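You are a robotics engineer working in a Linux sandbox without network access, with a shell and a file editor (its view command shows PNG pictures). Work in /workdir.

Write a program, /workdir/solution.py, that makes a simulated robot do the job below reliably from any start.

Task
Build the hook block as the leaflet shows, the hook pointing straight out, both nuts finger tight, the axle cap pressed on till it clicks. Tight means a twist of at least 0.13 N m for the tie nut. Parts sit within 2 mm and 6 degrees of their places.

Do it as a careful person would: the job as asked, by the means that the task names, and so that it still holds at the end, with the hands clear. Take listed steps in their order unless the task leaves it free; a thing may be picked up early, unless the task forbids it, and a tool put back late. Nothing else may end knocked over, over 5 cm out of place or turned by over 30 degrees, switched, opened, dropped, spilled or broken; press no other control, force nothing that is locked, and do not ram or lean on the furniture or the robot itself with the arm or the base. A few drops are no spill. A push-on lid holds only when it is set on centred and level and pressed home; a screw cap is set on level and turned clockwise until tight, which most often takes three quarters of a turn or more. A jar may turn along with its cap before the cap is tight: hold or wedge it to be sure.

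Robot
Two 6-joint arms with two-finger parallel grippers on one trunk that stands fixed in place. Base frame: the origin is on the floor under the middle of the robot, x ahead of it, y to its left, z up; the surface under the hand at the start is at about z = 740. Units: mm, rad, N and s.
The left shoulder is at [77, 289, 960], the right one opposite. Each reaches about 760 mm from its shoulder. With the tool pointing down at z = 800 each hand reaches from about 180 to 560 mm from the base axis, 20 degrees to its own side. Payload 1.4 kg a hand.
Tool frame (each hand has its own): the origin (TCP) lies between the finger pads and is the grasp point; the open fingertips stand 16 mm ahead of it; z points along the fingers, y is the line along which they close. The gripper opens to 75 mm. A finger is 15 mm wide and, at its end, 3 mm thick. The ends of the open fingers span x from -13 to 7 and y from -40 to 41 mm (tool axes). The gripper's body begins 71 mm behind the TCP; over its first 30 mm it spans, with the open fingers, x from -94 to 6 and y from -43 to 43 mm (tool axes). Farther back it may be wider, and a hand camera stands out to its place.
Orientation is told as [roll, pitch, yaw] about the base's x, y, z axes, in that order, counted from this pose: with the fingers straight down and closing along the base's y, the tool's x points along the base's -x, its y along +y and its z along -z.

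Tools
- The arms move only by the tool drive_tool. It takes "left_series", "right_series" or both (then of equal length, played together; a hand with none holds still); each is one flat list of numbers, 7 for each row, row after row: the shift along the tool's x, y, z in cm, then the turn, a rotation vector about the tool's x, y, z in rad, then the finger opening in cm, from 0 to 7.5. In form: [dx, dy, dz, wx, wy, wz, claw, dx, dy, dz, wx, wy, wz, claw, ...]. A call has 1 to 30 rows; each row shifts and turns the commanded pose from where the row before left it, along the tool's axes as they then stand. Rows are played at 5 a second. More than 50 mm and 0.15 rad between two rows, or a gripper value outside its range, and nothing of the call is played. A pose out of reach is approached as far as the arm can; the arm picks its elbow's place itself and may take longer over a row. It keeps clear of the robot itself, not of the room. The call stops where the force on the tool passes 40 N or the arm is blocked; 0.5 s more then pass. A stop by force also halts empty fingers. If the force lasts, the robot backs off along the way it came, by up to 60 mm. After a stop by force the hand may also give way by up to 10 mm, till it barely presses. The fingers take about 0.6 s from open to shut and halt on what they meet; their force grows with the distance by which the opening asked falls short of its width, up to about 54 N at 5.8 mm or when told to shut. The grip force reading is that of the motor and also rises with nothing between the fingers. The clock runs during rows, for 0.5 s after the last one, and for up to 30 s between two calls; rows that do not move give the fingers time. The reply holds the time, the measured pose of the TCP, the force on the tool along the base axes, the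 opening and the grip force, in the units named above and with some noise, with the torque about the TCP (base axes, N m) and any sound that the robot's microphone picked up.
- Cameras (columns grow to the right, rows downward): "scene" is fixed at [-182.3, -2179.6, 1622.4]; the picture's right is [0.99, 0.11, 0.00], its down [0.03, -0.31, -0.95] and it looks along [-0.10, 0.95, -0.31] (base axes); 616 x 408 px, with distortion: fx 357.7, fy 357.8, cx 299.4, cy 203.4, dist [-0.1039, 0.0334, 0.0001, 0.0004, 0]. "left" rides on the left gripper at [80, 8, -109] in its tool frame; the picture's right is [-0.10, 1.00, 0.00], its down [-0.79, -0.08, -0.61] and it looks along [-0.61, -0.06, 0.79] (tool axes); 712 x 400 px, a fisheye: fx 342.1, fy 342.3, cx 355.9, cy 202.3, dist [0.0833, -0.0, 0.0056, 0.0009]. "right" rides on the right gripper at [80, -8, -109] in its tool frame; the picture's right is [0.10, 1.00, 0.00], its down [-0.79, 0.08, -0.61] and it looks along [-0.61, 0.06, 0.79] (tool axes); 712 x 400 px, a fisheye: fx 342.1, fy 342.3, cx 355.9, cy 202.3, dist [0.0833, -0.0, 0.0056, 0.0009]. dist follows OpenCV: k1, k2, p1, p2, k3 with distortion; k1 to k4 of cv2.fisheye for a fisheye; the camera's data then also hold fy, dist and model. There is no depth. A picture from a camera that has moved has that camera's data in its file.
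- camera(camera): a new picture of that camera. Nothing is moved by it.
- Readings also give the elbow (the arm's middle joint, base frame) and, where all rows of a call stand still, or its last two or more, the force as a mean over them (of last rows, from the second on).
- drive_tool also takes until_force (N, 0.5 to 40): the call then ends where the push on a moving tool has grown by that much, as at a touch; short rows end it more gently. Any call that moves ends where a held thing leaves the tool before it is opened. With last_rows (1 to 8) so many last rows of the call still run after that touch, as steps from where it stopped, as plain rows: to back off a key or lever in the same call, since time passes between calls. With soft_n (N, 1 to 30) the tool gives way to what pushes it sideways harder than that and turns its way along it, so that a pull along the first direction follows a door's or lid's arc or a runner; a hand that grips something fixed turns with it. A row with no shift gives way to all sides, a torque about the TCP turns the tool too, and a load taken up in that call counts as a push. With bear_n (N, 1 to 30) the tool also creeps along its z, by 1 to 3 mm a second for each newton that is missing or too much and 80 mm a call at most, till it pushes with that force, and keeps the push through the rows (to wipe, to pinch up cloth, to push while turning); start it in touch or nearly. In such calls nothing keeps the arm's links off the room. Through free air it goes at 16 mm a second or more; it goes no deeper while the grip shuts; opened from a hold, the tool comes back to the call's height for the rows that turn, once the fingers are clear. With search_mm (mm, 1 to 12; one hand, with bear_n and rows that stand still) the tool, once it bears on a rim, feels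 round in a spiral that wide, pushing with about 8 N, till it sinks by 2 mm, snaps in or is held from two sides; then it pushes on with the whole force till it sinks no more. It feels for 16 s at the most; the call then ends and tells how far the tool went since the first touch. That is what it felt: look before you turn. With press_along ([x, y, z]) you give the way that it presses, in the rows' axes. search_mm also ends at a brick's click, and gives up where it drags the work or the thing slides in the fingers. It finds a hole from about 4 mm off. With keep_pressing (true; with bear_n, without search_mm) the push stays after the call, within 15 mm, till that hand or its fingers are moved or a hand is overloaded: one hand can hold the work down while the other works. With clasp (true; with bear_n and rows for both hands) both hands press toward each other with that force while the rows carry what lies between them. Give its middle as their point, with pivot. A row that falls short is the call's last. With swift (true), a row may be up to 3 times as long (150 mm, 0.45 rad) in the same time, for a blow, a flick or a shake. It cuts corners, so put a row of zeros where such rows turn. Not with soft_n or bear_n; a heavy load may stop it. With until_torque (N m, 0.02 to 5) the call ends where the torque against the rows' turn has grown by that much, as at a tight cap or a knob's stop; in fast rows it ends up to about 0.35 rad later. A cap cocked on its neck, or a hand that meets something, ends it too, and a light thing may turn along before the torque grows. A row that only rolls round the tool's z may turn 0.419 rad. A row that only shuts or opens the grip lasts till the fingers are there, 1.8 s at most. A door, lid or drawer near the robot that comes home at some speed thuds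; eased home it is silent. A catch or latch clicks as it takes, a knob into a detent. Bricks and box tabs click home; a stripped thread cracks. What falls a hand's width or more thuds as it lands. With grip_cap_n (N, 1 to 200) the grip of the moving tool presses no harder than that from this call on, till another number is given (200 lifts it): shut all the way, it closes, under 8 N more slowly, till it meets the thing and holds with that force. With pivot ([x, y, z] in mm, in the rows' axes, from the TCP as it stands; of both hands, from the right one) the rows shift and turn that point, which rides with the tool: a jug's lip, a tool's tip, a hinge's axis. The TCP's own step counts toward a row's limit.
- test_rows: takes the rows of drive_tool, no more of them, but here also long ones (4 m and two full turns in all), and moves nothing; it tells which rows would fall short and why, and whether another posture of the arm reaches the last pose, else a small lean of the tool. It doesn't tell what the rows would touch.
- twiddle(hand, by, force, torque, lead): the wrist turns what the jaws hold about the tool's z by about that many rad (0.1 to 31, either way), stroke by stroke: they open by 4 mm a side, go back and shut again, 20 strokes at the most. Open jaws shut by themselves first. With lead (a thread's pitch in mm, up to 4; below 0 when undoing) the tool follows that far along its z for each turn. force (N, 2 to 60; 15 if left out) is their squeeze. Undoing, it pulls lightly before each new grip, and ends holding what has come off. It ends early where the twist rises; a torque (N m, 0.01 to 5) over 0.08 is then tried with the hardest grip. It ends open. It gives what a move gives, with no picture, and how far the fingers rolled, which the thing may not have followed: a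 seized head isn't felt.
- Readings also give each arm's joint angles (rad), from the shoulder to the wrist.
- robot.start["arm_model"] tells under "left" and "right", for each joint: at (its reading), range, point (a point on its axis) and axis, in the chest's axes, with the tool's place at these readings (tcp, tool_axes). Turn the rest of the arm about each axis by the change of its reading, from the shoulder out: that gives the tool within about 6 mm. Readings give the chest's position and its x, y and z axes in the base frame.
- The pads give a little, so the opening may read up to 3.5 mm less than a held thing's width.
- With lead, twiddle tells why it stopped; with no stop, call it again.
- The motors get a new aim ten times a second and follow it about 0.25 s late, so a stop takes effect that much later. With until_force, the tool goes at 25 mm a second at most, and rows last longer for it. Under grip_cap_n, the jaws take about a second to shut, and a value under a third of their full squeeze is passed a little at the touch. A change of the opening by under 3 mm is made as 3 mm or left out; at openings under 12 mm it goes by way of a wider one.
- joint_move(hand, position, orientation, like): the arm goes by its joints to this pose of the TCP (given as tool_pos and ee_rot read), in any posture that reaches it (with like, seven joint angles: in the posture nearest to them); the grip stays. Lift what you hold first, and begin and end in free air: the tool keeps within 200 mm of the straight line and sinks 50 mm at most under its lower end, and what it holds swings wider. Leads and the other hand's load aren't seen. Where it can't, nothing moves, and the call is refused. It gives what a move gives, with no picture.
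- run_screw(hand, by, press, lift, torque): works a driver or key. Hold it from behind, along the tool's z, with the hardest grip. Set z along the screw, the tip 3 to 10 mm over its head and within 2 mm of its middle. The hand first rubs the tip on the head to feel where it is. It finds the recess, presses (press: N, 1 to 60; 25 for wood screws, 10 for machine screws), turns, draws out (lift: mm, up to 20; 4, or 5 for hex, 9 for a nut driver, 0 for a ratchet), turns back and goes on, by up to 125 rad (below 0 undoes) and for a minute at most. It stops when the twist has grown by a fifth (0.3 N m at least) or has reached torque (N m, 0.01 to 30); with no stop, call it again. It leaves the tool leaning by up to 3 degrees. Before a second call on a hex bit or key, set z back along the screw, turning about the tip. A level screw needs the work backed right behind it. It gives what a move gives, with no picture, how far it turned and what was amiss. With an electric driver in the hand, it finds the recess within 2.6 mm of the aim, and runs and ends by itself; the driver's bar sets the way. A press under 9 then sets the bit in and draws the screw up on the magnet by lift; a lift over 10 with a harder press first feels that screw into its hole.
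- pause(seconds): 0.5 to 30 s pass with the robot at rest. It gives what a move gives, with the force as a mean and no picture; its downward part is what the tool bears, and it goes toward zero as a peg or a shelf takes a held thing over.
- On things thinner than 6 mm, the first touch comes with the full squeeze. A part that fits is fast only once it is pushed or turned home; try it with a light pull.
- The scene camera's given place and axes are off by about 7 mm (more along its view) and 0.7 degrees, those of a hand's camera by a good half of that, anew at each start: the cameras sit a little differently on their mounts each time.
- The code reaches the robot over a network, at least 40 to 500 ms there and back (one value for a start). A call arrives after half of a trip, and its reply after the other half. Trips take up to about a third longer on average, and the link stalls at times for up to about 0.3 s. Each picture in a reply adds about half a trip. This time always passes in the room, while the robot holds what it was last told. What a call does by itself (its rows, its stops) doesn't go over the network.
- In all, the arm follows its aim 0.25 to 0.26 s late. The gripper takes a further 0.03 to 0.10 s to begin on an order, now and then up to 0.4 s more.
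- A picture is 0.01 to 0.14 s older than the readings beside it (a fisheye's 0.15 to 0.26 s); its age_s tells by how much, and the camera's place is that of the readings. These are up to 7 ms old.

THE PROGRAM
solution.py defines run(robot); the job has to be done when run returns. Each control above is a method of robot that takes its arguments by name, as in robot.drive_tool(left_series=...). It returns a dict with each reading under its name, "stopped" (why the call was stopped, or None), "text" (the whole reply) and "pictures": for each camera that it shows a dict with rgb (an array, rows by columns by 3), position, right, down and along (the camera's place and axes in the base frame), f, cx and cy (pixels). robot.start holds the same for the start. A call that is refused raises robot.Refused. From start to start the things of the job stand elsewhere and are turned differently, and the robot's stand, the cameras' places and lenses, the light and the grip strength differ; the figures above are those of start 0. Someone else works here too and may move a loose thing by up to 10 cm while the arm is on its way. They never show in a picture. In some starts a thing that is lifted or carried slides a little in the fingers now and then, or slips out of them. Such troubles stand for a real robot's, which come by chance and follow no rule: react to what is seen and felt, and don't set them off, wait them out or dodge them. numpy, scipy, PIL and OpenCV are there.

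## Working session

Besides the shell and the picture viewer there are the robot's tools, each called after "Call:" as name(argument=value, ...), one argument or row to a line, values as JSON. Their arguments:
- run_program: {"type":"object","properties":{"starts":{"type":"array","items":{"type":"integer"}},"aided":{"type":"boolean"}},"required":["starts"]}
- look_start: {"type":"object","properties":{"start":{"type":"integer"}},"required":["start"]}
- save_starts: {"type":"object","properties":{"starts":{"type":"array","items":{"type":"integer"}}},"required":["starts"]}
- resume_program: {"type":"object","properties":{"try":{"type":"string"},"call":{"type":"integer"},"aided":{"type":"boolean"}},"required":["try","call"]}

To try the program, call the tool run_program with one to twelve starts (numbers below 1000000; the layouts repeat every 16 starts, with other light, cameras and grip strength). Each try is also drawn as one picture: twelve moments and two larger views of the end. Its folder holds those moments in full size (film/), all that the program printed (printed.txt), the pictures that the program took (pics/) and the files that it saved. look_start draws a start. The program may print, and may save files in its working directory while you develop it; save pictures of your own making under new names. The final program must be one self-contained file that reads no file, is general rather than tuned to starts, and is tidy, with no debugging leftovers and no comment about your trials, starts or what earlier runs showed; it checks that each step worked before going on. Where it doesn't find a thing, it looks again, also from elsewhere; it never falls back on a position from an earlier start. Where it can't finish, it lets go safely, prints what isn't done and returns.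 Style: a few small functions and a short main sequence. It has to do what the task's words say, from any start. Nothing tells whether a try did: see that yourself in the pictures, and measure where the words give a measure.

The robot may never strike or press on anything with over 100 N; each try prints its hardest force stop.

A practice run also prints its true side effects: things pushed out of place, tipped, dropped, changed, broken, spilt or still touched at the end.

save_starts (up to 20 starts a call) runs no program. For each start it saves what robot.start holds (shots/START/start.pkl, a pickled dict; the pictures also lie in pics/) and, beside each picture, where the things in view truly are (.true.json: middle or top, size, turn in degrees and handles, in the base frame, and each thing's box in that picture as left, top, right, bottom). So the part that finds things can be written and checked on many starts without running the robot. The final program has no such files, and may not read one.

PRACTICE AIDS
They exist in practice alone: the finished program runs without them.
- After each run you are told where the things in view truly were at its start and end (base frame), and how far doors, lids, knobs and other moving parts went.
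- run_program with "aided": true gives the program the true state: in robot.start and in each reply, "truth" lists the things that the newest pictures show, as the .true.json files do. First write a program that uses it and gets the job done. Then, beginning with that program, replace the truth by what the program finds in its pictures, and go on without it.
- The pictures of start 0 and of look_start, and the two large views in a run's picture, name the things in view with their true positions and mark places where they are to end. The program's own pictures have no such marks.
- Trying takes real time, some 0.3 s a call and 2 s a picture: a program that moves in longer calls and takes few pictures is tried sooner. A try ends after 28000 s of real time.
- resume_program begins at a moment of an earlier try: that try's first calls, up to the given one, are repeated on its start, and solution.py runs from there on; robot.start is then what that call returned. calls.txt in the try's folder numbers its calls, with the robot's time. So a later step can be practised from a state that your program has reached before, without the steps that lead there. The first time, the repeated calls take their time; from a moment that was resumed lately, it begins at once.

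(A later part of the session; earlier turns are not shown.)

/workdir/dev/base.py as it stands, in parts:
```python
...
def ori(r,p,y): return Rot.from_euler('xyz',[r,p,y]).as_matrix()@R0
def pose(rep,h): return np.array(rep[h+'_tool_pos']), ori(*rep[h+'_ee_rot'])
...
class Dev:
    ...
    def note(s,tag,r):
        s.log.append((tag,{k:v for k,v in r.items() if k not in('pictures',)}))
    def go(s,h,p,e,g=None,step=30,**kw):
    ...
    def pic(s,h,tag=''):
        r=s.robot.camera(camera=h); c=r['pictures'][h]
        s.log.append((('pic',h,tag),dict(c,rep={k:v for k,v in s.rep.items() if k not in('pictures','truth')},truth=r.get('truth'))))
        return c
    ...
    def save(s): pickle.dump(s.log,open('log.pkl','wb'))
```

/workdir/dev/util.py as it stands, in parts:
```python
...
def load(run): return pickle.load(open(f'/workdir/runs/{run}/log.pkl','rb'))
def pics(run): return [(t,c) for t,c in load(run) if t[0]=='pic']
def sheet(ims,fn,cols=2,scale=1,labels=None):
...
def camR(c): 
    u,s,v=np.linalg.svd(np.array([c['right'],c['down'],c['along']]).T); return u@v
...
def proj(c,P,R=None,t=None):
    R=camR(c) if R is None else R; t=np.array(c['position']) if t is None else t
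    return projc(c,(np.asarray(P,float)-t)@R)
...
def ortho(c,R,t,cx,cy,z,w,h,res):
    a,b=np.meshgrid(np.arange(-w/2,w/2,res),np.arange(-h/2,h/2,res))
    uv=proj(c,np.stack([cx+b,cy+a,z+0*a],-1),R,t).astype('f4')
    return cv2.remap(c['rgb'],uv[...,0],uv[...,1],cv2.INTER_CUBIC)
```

View /workdir/tmp/a.png

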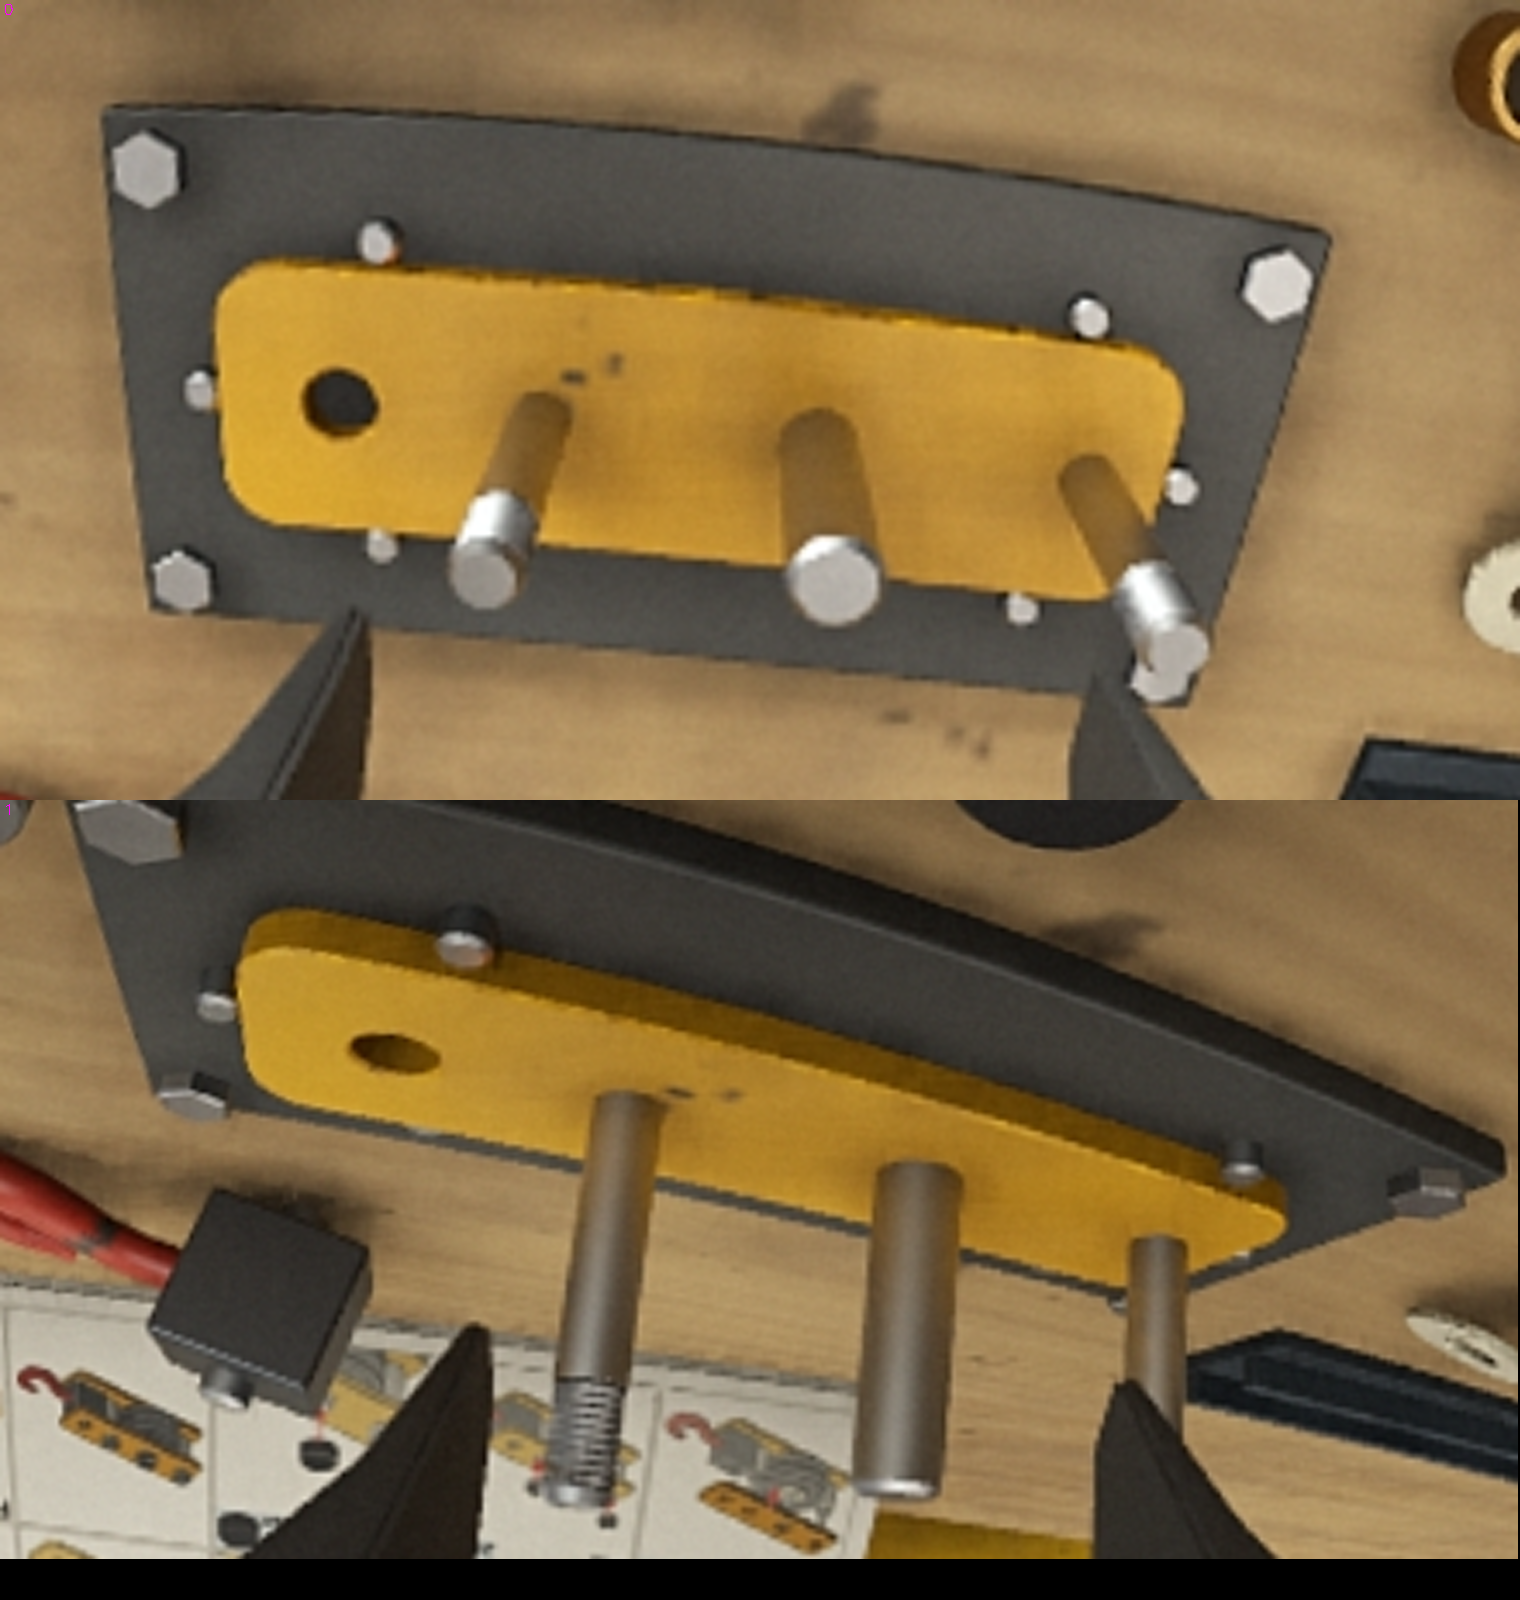

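```bash
cd /workdir; cat > dev/fit0.py <<'EOF'
import sys; sys.path.insert(0,'/workdir/dev')
from util import *
from scipy.optimize import least_squares
from scipy.ndimage import map_coordinates, gaussian_filter1d
def rrect(hx,hy,r,step=4,nx=None,ny=None):
    P=[];N=[]
    for sx in(-1,1):
        for y in np.linspace(-hy+r+1,hy-r-1,ny or 40): P.append([sx*hx,y]);N.append([sx,0])
    for sy in(-1,1):
        for x in np.linspace(-hx+r+1,hx-r-1,nx or 14): P.append([x,sy*hy]);N.append([0,sy])
    return np.array(P,float),np.array(N,float)
def prism(P,N,z0,z1,cam):
    face=((cam[:2]-P)*N).sum(1)>0
    return np.c_[P,np.where(face,z0,z1)],np.c_[N,0*face]
def model(q,cam):
    hx,hy,ox,oy=q[:4]
    P,N=rrect(hx,hy,3); a=prism(P+[ox,oy],N,0,8,cam)
    P,N=rrect(27,94,11); b=prism(P,N,8,16,cam)
    return np.vstack([a[0],b[0]]),np.vstack([a[1],b[1]]),np.r_[np.ones(len(a[0])),-np.ones(len(b[0]))]
def edges(c,img,R,t,X,N,sg,rng):
    uv=proj(c,X,R,t); T=np.cross(N,[0,0,1.]); d=proj(c,X+T*.1,R,t)-uv; n=np.c_[d[:,1],-d[:,0]]; n/=np.linalg.norm(n,axis=1)[:,None]
    n*=np.sign(((proj(c,X+N*.1,R,t)-uv)*n).sum(1))[:,None]
    s=np.arange(-rng-2,rng+2.01,.25); g=uv[:,None]+s[None,:,None]*n[:,None]
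    pr=map_coordinates(img,[g[...,1],g[...,0]],order=1,cval=np.nan)
    gr=gaussian_filter1d(pr,3,axis=1,order=1)*4*sg[:,None]; ok=np.isfinite(gr).all(1); gr=np.nan_to_num(gr)
    k=np.clip(gr[:,8:-8].argmax(1)+8,1,len(s)-2); i=np.arange(len(k)); a,b,cc=gr[i,k-1],gr[i,k],gr[i,k+1]
    off=s[k]+.25*np.clip(.5*(a-cc)/(a-2*b+cc-1e-9),-1,1)
    return uv+off[:,None]*n,n,ok&(b>8)
def upd(R,t,v): return Rot.from_rotvec(v[:3]).as_matrix()@R,t+v[3:6]
if __name__=='__main__':
    P=pics('004_start0'); J=np.array([415,-129,740.]); V=[c for t,c in P if t[2]=='jig']+[P[0][1],P[3][1]]
    q=np.array([55,118,0,0.]); poses=[]
    for c in V:
        R,t=camR(c),np.array(c['position'])-J; img=c['rgb'][...,0].astype(float)
        for rng in [25,20,15,10,6,4,3]:
            X,N,sg=model(q,t); m,n,ok=edges(c,img,R,t,X,N,sg,rng)
            if rng>6: ok&=sg<0
            f=lambda v:np.r_[((proj(c,X[ok],*upd(R,t,v))-m[ok])*n[ok]).sum(1),v[:3]*20,v[3:]*.1]
            R,t=upd(R,t,least_squares(f,np.zeros(6),loss='cauchy',f_scale=rng/4).x)
        poses.append((R,t))
    for rng in [8,6,4,2,2]:
        D=[]
        for c,(R,t) in zip(V,poses):
            X,N,sg=model(q,t); D.append(edges(c,c['rgb'][...,0].astype(float),R,t,X,N,sg,rng))
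        def f(v):
            return np.concatenate([((proj(c,model(v[:4],t)[0][ok],*upd(R,t,v[4+6*i:]))-m[ok])*n[ok]).sum(1) for i,(c,(R,t),(m,n,ok)) in enumerate(zip(V,poses,D))])
        r=least_squares(f,np.r_[q,np.zeros(6*len(V))],loss='cauchy',f_scale=rng/6,x_scale=np.r_[np.ones(4),np.tile([.005]*3+[1]*3,len(V))]); q=r.x[:4]
        poses=[upd(R,t,r.x[4+6*i:]) for i,(R,t) in enumerate(poses)]
        print(q.round(2),np.median(abs(r.fun)))
    ims=[]
    for c,(R,t) in zip(V,poses):
        dR=R@camR(c).T; tcp=np.array(c['rep']['right_tool_pos']); tt=t+J+dR@(tcp-c['position'])
        print(np.degrees(Rot.from_matrix(dR).as_rotvec()).round(2),(t+J-c['position']).round(1),(tt-tcp).round(1),c['rep']['right_joint angles'])
        ims.append(ortho(c,R,t,0,0,16,260,130,.33))
    pickle.dump((V,poses),open('tmp/jigposes.pkl','wb'))
    sheet(ims[:6],'tmp/a.png',2)
EOF
python3 dev/fit0.py
```

```text
[ 5.6100e+01  1.1859e+02 -1.0000e-02 -0.0000e+00] 0.4009479318771853
[5.6110e+01 1.1868e+02 6.0000e-02 6.0000e-02] 0.3403653892982483
[5.6180e+01 1.1867e+02 2.6000e-01 9.0000e-02] 0.281464917173074
[ 56.26 118.75   0.28   0.14] 0.23820814399295337
[ 56.22 118.7    0.27   0.15] 0.24034321711903858
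[-1.26 -2.67  0.19] [-10.   -2.2  -7.7] [-5.1 -4.3 -4. ] [0.443, 0.593, 0.0, 1.37, 1.182, 1.571, 0.449]
[-1.39 -1.56 -0.16] [-4.6 -0.1 -2.2] [-1.4 -2.9 -2. ] [0.48, 0.574, 0.0, 1.408, 1.157, 1.569, -0.22]
[-0.79  0.23  0.02] [ 3.2 -3.5  0.9] [ 2.7 -5.  -0.2] [0.501, 0.524, 0.0, 1.48, 1.141, 1.569, -1.0]
[-1.52 -1.53  0.41] [-3.1  1.1 -1.2] [-0.6 -1.4 -1.2] [0.489, 0.644, 0.0, 1.4, 1.096, 1.567, -0.22]
[-1.63 -3.97 -0.49] [-10.7  -5.  -16.8] [-6.9 -7.6 -8.4] [0.611, 0.176, 0.0, 2.187, 0.361, 1.847, 0.552]
[-0.37 -2.06  1.75] [-22.9 -10.4  -2.3] [-23.8  -6.7   1.9] [0.574, 0.07, 0.0, 2.641, -0.353, 1.777, 0.194]
[-0.97 -2.26  0.4 ] [-11.6  -6.8  -6.7] [-7.1 -8.2 -3.3] [0.414, 0.565, 0.0, 1.412, 1.162, 1.571, 1.105]
[-1.08 -2.97 -0.16] [-8.4 -5.4 -8. ] [-2.8 -7.7 -3.8] [0.424, 0.689, 0.0, 1.379, 1.075, 1.567, 0.431]
[-1.19 -2.2   0.08] [-12.5  -3.  -11.2] [-8.4 -5.1 -8.2] [0.466, 0.143, 0.0, 1.627, 1.368, 1.566, 0.464]
[-1.25 -2.19 -0.13] [-11.5  -3.  -11.4] [-7.4 -5.5 -8.4] [0.473, 0.147, 0.0, 1.623, 1.372, 1.576, 0.473]
```

View /workdir/tmp/a.png

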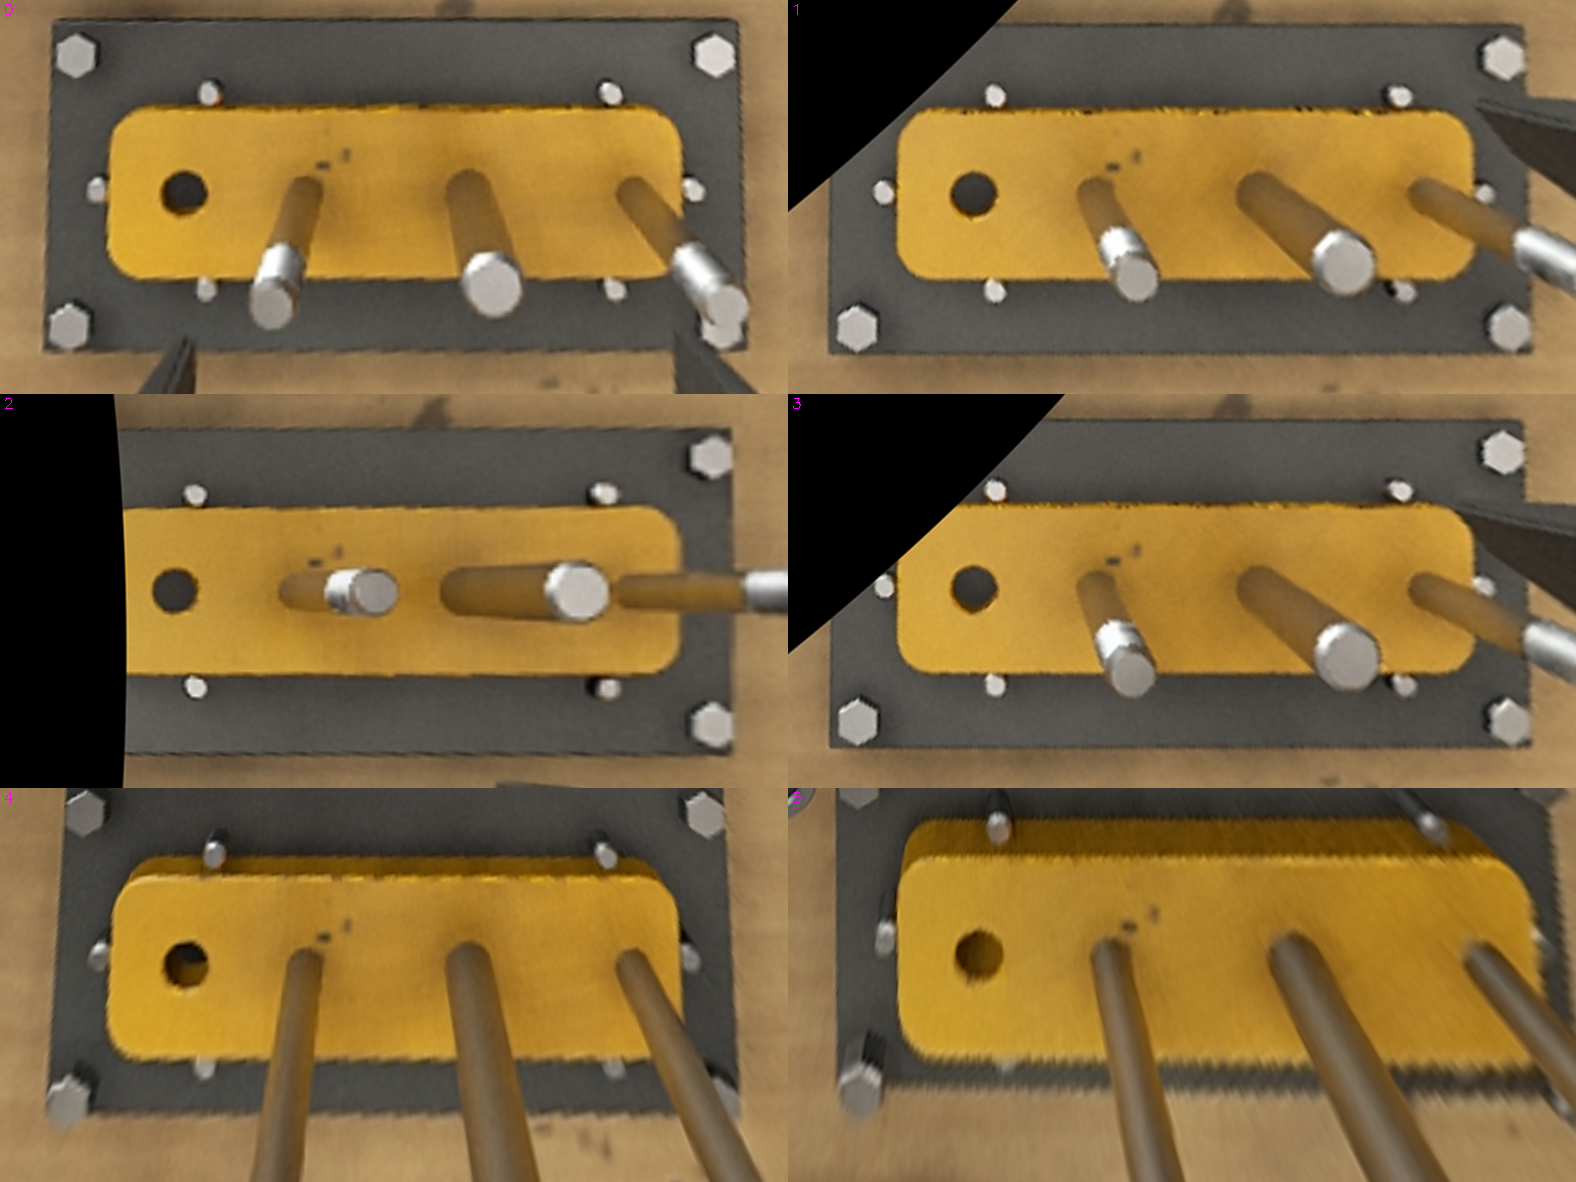

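```bash
cd /workdir; cat >> dev/base.py <<'EOF'
J6=[0,1,3,4,5,6]
class Kin:
    def __init__(s,start,h):
        m=start['arm_model'][h]; C=np.array(start['chest position']); 
        s.at=np.array(m['at'])[J6]; s.lim=np.array(m['range'])[J6]; s.pt=np.array(m['point'])[J6]+C
        s.ax=np.array(m['axis'])[J6]; s.ax/=np.linalg.norm(s.ax,axis=1)[:,None]
        s.p=np.array(m['tcp'])+C; s.R=Rot.from_matrix(np.array(m['tool_axes']).T).as_matrix()
    def fk(s,q):
        R=np.eye(3);t=np.zeros(3);A=[];P=[]
        for a,p,M in zip(s.ax,s.pt,Rot.from_rotvec(s.ax*(q-s.at)[:,None]).as_matrix()):
            A.append(R@a);P.append(R@p+t); t=t+R@(p-M@p); R=R@M
        return R@s.p+t,R@s.R,np.array(A),np.array(P)
    def ik(s,p,R,q=None):
        q=s.at.copy() if q is None else np.array(q)
        for _ in range(30):
            p0,Ra,A,P=s.fk(q); e=np.r_[(p-p0)/200,Rot.from_matrix(R@Ra.T).as_rotvec()]
            if np.linalg.norm(e)<1e-3: return q
            J=np.vstack([np.cross(A,p0-P).T/200,A.T]); d=J.T@np.linalg.solve(J@J.T+1e-3*np.eye(6),e)
            q=np.clip(q+d*min(1,.5/abs(d).max()),s.lim[:,0]+.03,s.lim[:,1]-.03)
        return None
EOF
cat > dev/e2.py <<'EOF'
def run(robot):
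    d=Dev(robot); rng=np.random.default_rng(1)
    J=np.array([t['centre'] for t in robot.start['truth'] if t['name']=='studded cheek'][0]); J[2]=760
    for h,o,sg in [('right','left',-1),('left','right',1)]:
        K=Kin(robot.start,h)
        d.go(o,[230,-sg*450,980],[0,0,0])
        n=0; poses=[]
        while len(poses)<22:
            e=[rng.uniform(-.2,.2),rng.uniform(-.5,.15),rng.uniform(-1.6,1.6)]
            R=ori(*e); a=np.arctan2(.61,.79)-rng.uniform(.15,.35); ray=np.array([-np.sin(a),rng.uniform(-.7,.7),np.cos(a)]); ray/=np.linalg.norm(ray)
            p=J-R@(np.array([80,0,-109.])+ray*rng.uniform(230,330))
            q=K.ik(p,R)
            if q is None or p[2]<870 or p[0]>520 or p[0]<230 or q[2]<.5 or p[1]*sg<-220: continue
            poses.append((p,e))
        poses.sort(key=lambda x:x[1][2])
        for p,e in poses:
            d.go(h,p,e); d.pic(h,'jig')
        d.go(h,[300,sg*250,950],[0,0,0])
    d.go('right',[350,-120,920],[0,0,0])
    d.go('left',[380,20,980],[0,-.9,-1.57]); d.pic('left','hand')
    d.go('right',[350,-120,920],[0,0,1.57]); d.pic('left','hand')
    d.go('right',[350,-120,920],[0,0,1.57],20); d.pic('left','hand')
    d.go('left',[250,350,980],[0,0,0])
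    d.go('right',[380,-150,880],[0,0,0])
    for v in [[1,0,0]]*5+[[-1,0,0]]*5+[[0,1,0]]*4+[[0,-1,0]]*4+[[0,0,1]]*4+[[0,0,-1]]*4+[[0,0,0]]*3+[[3,0,0],[-3,0,0],[0,3,0],[0,-3,0],[0,0,3],[0,0,-3]]:
        d.rep=robot.drive_tool(right_series=[-v[0]/10,v[1]/10,-v[2]/10,0,0,0,2.0]); d.note(('step',v),d.rep)
    d.save()
EOF
cat dev/base.py dev/e2.py > solution.py
```

```text
(no output)
```

Call:
run_program(
  starts=[0,6,13],
  aided=true,
)

```text
start 0: the program ran to its end; ended at 148 s after 136 calls; force stops 0; side effects: none; picture: runs/005_start0/film.png
truly, at the start (base frame, mm): sheave washer middle [367.0, 284.0, 741.0], turned -46.0 degrees; sheave bush middle [322.0, 18.0, 748.0], turned -3.0 degrees; rope sheave middle [382.0, 99.0, 748.0], turned -84.0 degrees; sheave washer middle [284.0, 250.0, 757.0], turned -105.0 degrees; sheave bush middle [534.0, 301.0, 748.0], turned 163.0 degrees; rope sheave middle [266.0, 238.0, 748.0], turned 80.0 degrees; sheave washer middle [428.0, 65.0, 750.0], turned -133.0 degrees; spacer tube middle [233.0, 24.0, 761.0], turned -116.0 degrees; spacer tube middle [325.0, -241.0, 761.0], turned -165.0 degrees; crosshead with hook middle [547.0, -262.0, 759.0], turned -85.0 degrees; drilled cheek middle [531.0, -440.0, 760.0], turned -64.0 degrees; tie nut middle [289.0, -305.0, 746.0], turned 132.0 degrees; tie nut middle [356.0, -558.0, 746.0], turned -174.0 degrees; axle cap middle [319.0, -137.0, 746.0], turned -132.0 degrees; studded cheek middle [415.0, -129.0, 786.0], turned -90.0 degrees; long washer rest middle [500.0, 140.0, 748.0], turned -90.0 degrees
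truly, at the end (base frame, mm): sheave washer middle [367.0, 284.0, 741.0], turned -46.0 degrees; sheave bush middle [322.0, 18.0, 748.0], turned -3.0 degrees; rope sheave middle [382.0, 99.0, 748.0], turned -84.0 degrees; sheave washer middle [284.0, 250.0, 757.0], turned -105.0 degrees; sheave bush middle [534.0, 301.0, 748.0], turned 163.0 degrees; rope sheave middle [266.0, 238.0, 748.0], turned 80.0 degrees; sheave washer middle [428.0, 65.0, 750.0], turned -133.0 degrees; spacer tube middle [233.0, 24.0, 761.0], turned -116.0 degrees; spacer tube middle [325.0, -241.0, 761.0], turned -165.0 degrees; crosshead with hook middle [547.0, -262.0, 759.0], turned -85.0 degrees; drilled cheek middle [531.0, -440.0, 760.0], turned -64.0 degrees; tie nut middle [289.0, -305.0, 746.0], turned 132.0 degrees; tie nut middle [356.0, -558.0, 746.0], turned -174.0 degrees; axle cap middle [319.0, -137.0, 746.0], turned -132.0 degrees; studded cheek middle [415.0, -129.0, 786.0], turned -90.0 degrees; hook rest middle [400.0, -390.0, 748.0], turned -90.0 degrees

start 6: the program ran to its end; ended at 127 s after 136 calls; force stops 0; side effects: none; picture: runs/005_start6/film.png
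truly, at the start (base frame, mm): sheave washer middle [354.0, 355.0, 741.0], turned -52.0 degrees; rope sheave middle [219.0, 190.0, 748.0], turned 85.0 degrees; sheave washer middle [445.0, 22.0, 741.0], turned -22.0 degrees; sheave bush middle [554.0, 96.0, 748.0], turned 113.0 degrees; rope sheave middle [332.0, 253.0, 748.0], turned -88.0 degrees; sheave washer middle [293.0, 100.0, 741.0], turned -78.0 degrees; spacer tube middle [308.0, 176.0, 761.0], turned -110.0 degrees; spacer tube middle [321.0, -257.0, 761.0], turned -145.0 degrees; crosshead with hook middle [488.0, -104.0, 759.0], turned 130.0 degrees; drilled cheek middle [465.0, -381.0, 760.0], turned -105.0 degrees; tie nut middle [467.0, -209.0, 746.0], turned 55.0 degrees; tie nut middle [269.0, -114.0, 746.0], turned 6.0 degrees; axle cap middle [221.0, -263.0, 746.0], turned 93.0 degrees; studded cheek middle [365.0, -79.0, 786.0], turned -90.0 degrees; long washer rest middle [450.0, 190.0, 748.0], turned -90.0 degrees; hook rest middle [350.0, -340.0, 748.0], turned -90.0 degrees
truly, at the end (base frame, mm): sheave washer middle [354.0, 355.0, 741.0], turned -52.0 degrees; sheave bush middle [481.0, 2.0, 748.0], turned -167.0 degrees; rope sheave middle [219.0, 190.0, 748.0], turned 85.0 degrees; sheave washer middle [445.0, 22.0, 741.0], turned -22.0 degrees; sheave bush middle [554.0, 96.0, 748.0], turned 113.0 degrees; rope sheave middle [332.0, 253.0, 748.0], turned -88.0 degrees; sheave washer middle [293.0, 100.0, 741.0], turned -78.0 degrees; spacer tube middle [308.0, 176.0, 761.0], turned -110.0 degrees; spacer tube middle [321.0, -257.0, 761.0], turned -145.0 degrees; crosshead with hook middle [488.0, -104.0, 759.0], turned 130.0 degrees; drilled cheek middle [465.0, -381.0,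 760.0], turned -105.0 degrees; tie nut middle [467.0, -209.0, 746.0], turned 55.0 degrees; tie nut middle [269.0, -114.0, 746.0], turned 6.0 degrees; axle cap middle [221.0, -263.0, 746.0], turned 93.0 degrees; studded cheek middle [365.0, -79.0, 786.0], turned -90.0 degrees; hook rest middle [350.0, -340.0, 748.0], turned -90.0 degrees

start 13: the program ran to its end; ended at 179 s after 136 calls; force stops 0; side effects: none; picture: runs/005_start13/film.png
truly, at the start (base frame, mm): sheave washer middle [553.0, 406.0, 741.0], turned 179.0 degrees; sheave bush middle [498.0, 373.0, 748.0], turned -154.0 degrees; rope sheave middle [393.0, 155.0, 748.0], turned -91.0 degrees; sheave washer middle [368.0, 158.0, 757.0], turned -130.0 degrees; sheave bush middle [419.0, 390.0, 748.0], turned 128.0 degrees; rope sheave middle [322.0, 333.0, 748.0], turned 57.0 degrees; sheave washer middle [584.0, -154.0, 741.0], turned 121.0 degrees; spacer tube middle [565.0, 53.0, 761.0], turned 105.0 degrees; spacer tube middle [358.0, 14.0, 761.0], turned 157.0 degrees; crosshead with hook middle [412.0, -426.0, 759.0], turned 98.0 degrees; drilled cheek middle [590.0, -336.0, 760.0], turned -74.0 degrees; tie nut middle [335.0, -465.0, 746.0], turned -70.0 degrees; tie nut middle [294.0, -47.0, 746.0], turned -77.0 degrees; axle cap middle [310.0, -152.0, 746.0], turned 104.0 degrees; hook rest middle [450.0, -290.0, 748.0], turned -90.0 degrees; studded cheek middle [465.0, -29.0, 786.0], turned -90.0 degrees
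truly, at the end (base frame, mm): sheave washer middle [553.0, 406.0, 741.0], turned 179.0 degrees; sheave bush middle [498.0, 373.0, 748.0], turned -154.0 degrees; rope sheave middle [393.0, 155.0, 748.0], turned -91.0 degrees; sheave washer middle [368.0, 158.0, 757.0], turned -130.0 degrees; sheave bush middle [419.0, 390.0, 748.0], turned 128.0 degrees; rope sheave middle [322.0, 333.0, 748.0], turned 57.0 degrees; sheave washer middle [584.0, -154.0, 741.0], turned 121.0 degrees; spacer tube middle [565.0, 53.0, 761.0], turned 105.0 degrees; spacer tube middle [358.0, 14.0, 761.0], turned 157.0 degrees; crosshead with hook middle [412.0, -426.0, 759.0], turned 98.0 degrees; drilled cheek middle [590.0, -336.0, 760.0], turned -74.0 degrees; tie nut middle [335.0, -465.0, 746.0], turned -70.0 degrees; tie nut middle [294.0, -47.0, 746.0], turned -77.0 degrees; axle cap middle [310.0, -152.0, 746.0], turned 104.0 degrees; studded cheek middle [465.0, -29.0, 786.0], turned -90.0 degrees; hook rest middle [450.0, -290.0, 748.0], turned -90.0 degrees
```

```bash
cd /workdir; python3 -c "
import sys; sys.path.insert(0,'dev')
from util import *
P=[c for t,c in pics('005_start0') if t[2]=='hand']
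sheet([c['rgb'][::-1,::-1] for c in P],'tmp/a.png',2,1.2)
L=load('005_start0'); prev=None
for t,r in L:
    if t[0]=='step': print(t[1],(np.array(r['right_tool_pos'])-p0).round(1),r['right_ee_rot'],r['right_ft_force'],r['time'])
    elif t[0]=='go': p0=np.array(r['right_tool_pos'])
"
```

```text
[1, 0, 0] [ 1.7 -0.5  0.4] [-0.005, -0.003, 0.0] [-3.9, -1.3, -1.2] 116.7
[1, 0, 0] [ 2.6  0.  -0.2] [-0.005, -0.003, 0.0] [-2.8, -0.6, -0.6] 117.6
[1, 0, 0] [3.8 0.2 0.3] [-0.004, -0.006, 0.0] [-1.5, 0.2, 0.0] 118.5
[1, 0, 0] [4.9 0.2 0. ] [-0.005, -0.004, -0.002] [-3.7, -1.7, -0.6] 119.5
[1, 0, 0] [6.  0.1 0.3] [-0.004, -0.006, -0.002] [-3.6, -1.3, -0.2] 120.3
[-1, 0, 0] [ 5.4 -0.2 -0.1] [-0.005, -0.004, -0.002] [0.1, 0.2, 1.1] 121.2
[-1, 0, 0] [ 4.1 -0.5 -0.6] [-0.005, 0.0, 0.0] [2.6, 0.8, -0.2] 122.1
[-1, 0, 0] [ 2.7 -0.6  0.1] [-0.005, 0.0, 0.0] [2.8, 1.7, -0.7] 123.0
[-1, 0, 0] [ 1.2 -0.8 -0.3] [-0.007, 0.0, 0.002] [3.7, 1.3, 0.5] 123.9
[-1, 0, 0] [ 0.7 -1.   0. ] [-0.006, 0.0, 0.002] [5.9, 3.1, -0.7] 124.8
[0, 1, 0] [ 0.6 -0.5 -0.5] [-0.007, 0.0, 0.002] [-0.3, 0.0, -0.8] 125.7
[0, 1, 0] [-0.1  1.1 -0.1] [-0.005, 0.0, 0.002] [-2.4, -1.5, -0.9] 126.6
[0, 1, 0] [ 0.   1.2 -0.1] [-0.005, 0.0, 0.002] [-0.6, 0.2, -1.0] 127.5
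[0, 1, 0] [-0.7  2.5 -0.4] [-0.005, 0.0, 0.002] [-1.0, -0.1, -0.7] 128.4
[0, -1, 0] [0.4 2.6 0.5] [-0.005, -0.003, 0.002] [-2.1, -0.7, -1.2] 129.3
[0, -1, 0] [0.8 1.8 0.7] [-0.005, -0.003, 0.0] [1.3, 0.4, 1.1] 130.2
[0, -1, 0] [1.  1.1 0.7] [-0.005, -0.003, -0.002] [1.3, 1.5, 1.0] 131.1
[0, -1, 0] [ 1.3 -0.3  0.6] [-0.005, -0.002, -0.002] [2.0, 0.2, 0.2] 132.1
[0, 0, 1] [ 1.1 -0.2  0.9] [-0.005, -0.002, -0.002] [0.0, -0.3, -0.8] 132.9
[0, 0, 1] [ 0.9 -0.1  1.4] [-0.005, -0.002, 0.0] [0.1, 0.9, -2.6] 133.8
[0, 0, 1] [1.1 0.1 1.9] [-0.005, -0.002, 0.0] [0.6, -0.3, -1.5] 134.8
[0, 0, 1] [ 0.8 -0.7  3. ] [-0.005, -0.002, -0.002] [0.3, 0.1, -0.7] 135.7
[0, 0, -1] [ 0.6 -0.4  2.7] [-0.005, -0.002, 0.0] [-0.2, 0.3, 0.7] 136.6
[0, 0, -1] [ 0.3 -0.3  1.8] [-0.005, -0.002, 0.0] [2.3, 0.6, 0.0] 137.5
[0, 0, -1] [ 0.3 -0.3  1. ] [-0.005, 0.0, 0.0] [0.9, 1.0, 1.1] 138.3
[0, 0, -1] [ 0.2 -0.3  1. ] [-0.005, 0.0, 0.0] [0.7, 1.2, 0.3] 139.3
[0, 0, 0] [ 0.2 -0.3  0.9] [-0.005, 0.0, 0.0] [1.1, 0.9, 0.3] 140.2
[0, 0, 0] [ 0.2 -0.3  0.9] [-0.005, 0.0, 0.0] [0.9, 1.0, 0.5] 141.1
[0, 0, 0] [ 0.2 -0.3  0.9] [-0.005, 0.0, 0.0] [2.0, 0.2, 0.3] 142.0
[3, 0, 0] [ 3.5 -0.5  0.4] [-0.005, -0.001, -0.002] [-6.9, -2.6, -0.9] 142.9
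[-3, 0, 0] [ 0.6 -1.   0. ] [-0.005, 0.0, 0.0] [4.9, 1.6, 0.1] 143.8
[0, 3, 0] [1.1 1.6 1.2] [-0.005, -0.004, 0.002] [-3.0, -1.7, 0.2] 144.8
[0, -3, 0] [ 0.9 -0.5  0.2] [-0.005, -0.002, -0.002] [3.2, 1.9, 1.0] 145.6
[0, 0, 3] [ 0.5 -0.2  2.4] [-0.005, 0.0, 0.0] [-0.1, 0.4, -1.4] 146.6
[0, 0, -3] [ 0.7 -0.9  0.5] [-0.005, 0.0, -0.002] [-6.1, -1.9, -1.1] 147.4
```

View /workdir/tmp/a.png

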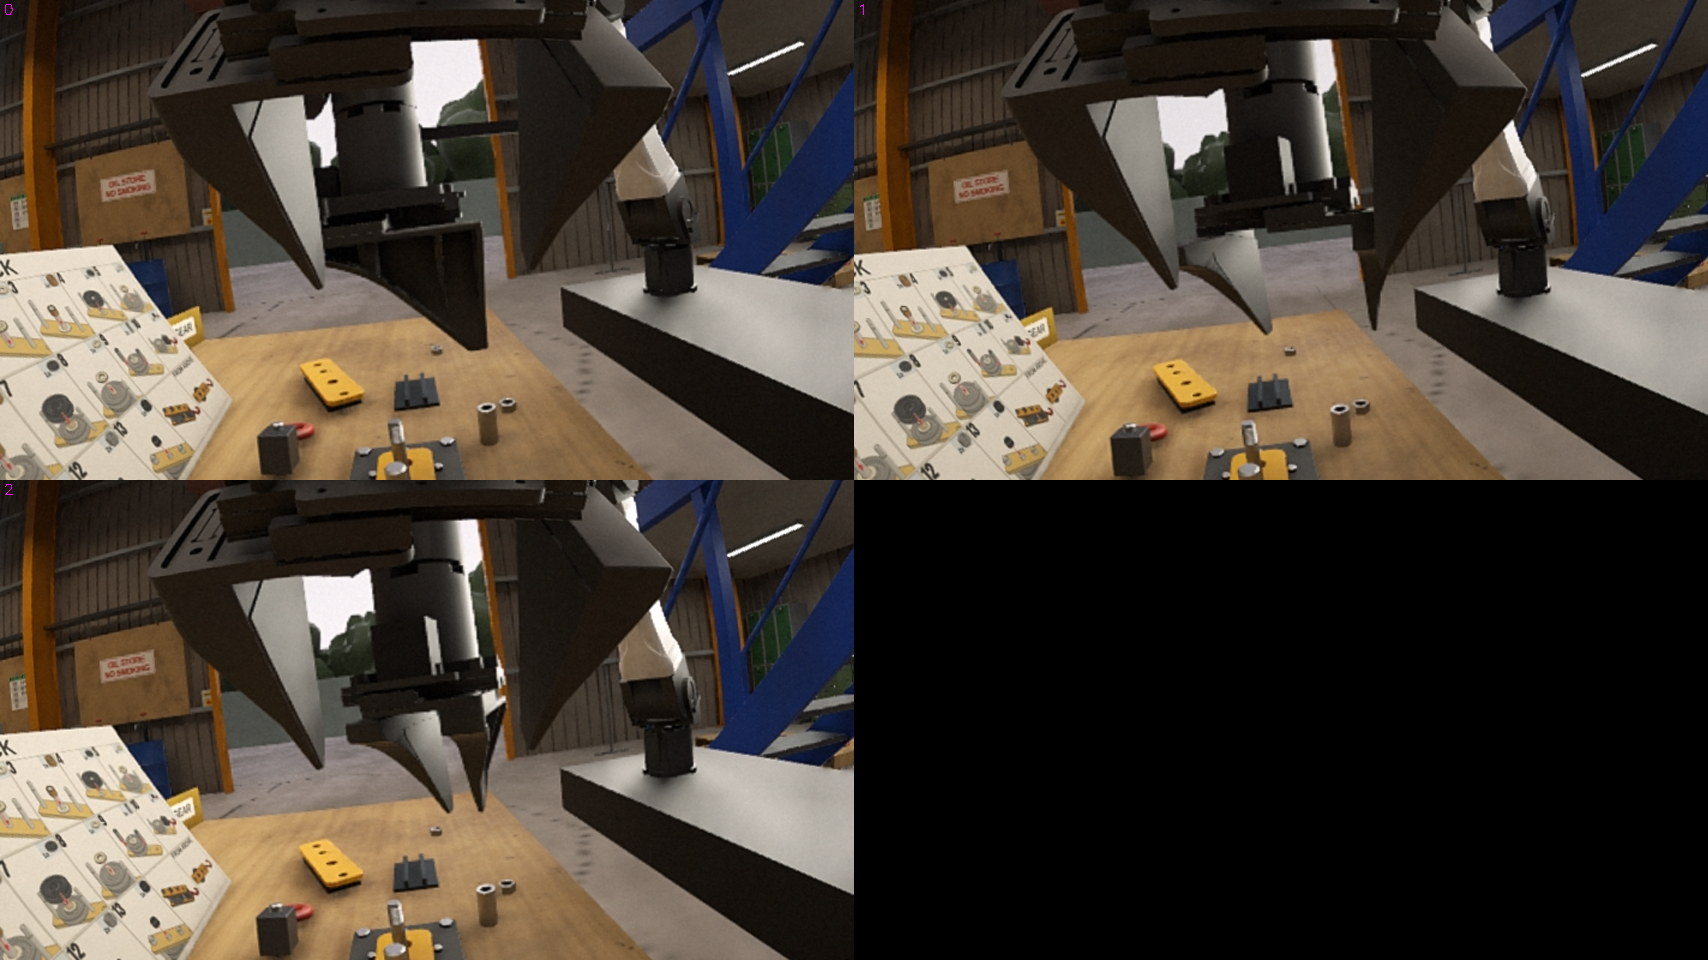

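```bash
cd /workdir; python3 -c "
import sys; sys.path.insert(0,'dev')
from util import *
from base import *
ims=[]
for run in ['005_start0','005_start6']:
  P=[c for t,c in pics(run) if t[2]=='hand']
  for k,c in enumerate(P):
    p,R=pose(c['rep'],'right'); res=.25
    a,b=np.meshgrid(np.arange(-100,40,res),np.arange(-100,35,res))
    if k==0: X=np.stack([a,0*a+39,b],-1)
    else: X=np.stack([0*a,a+30,b],-1)
    uv=proj(c,p+X@R.T).astype('f4'); im=cv2.remap(c['rgb'],uv[...,0],uv[...,1],cv2.INTER_CUBIC)
    im=(255*(im/255.)**.6).astype('u1')
    im[::40,::4]=[255,0,255]; im[::4,::40]=[255,0,255]
    ims.append(im)
sheet(ims,'tmp/a.png',3)
"
```

```text
(no output)
```

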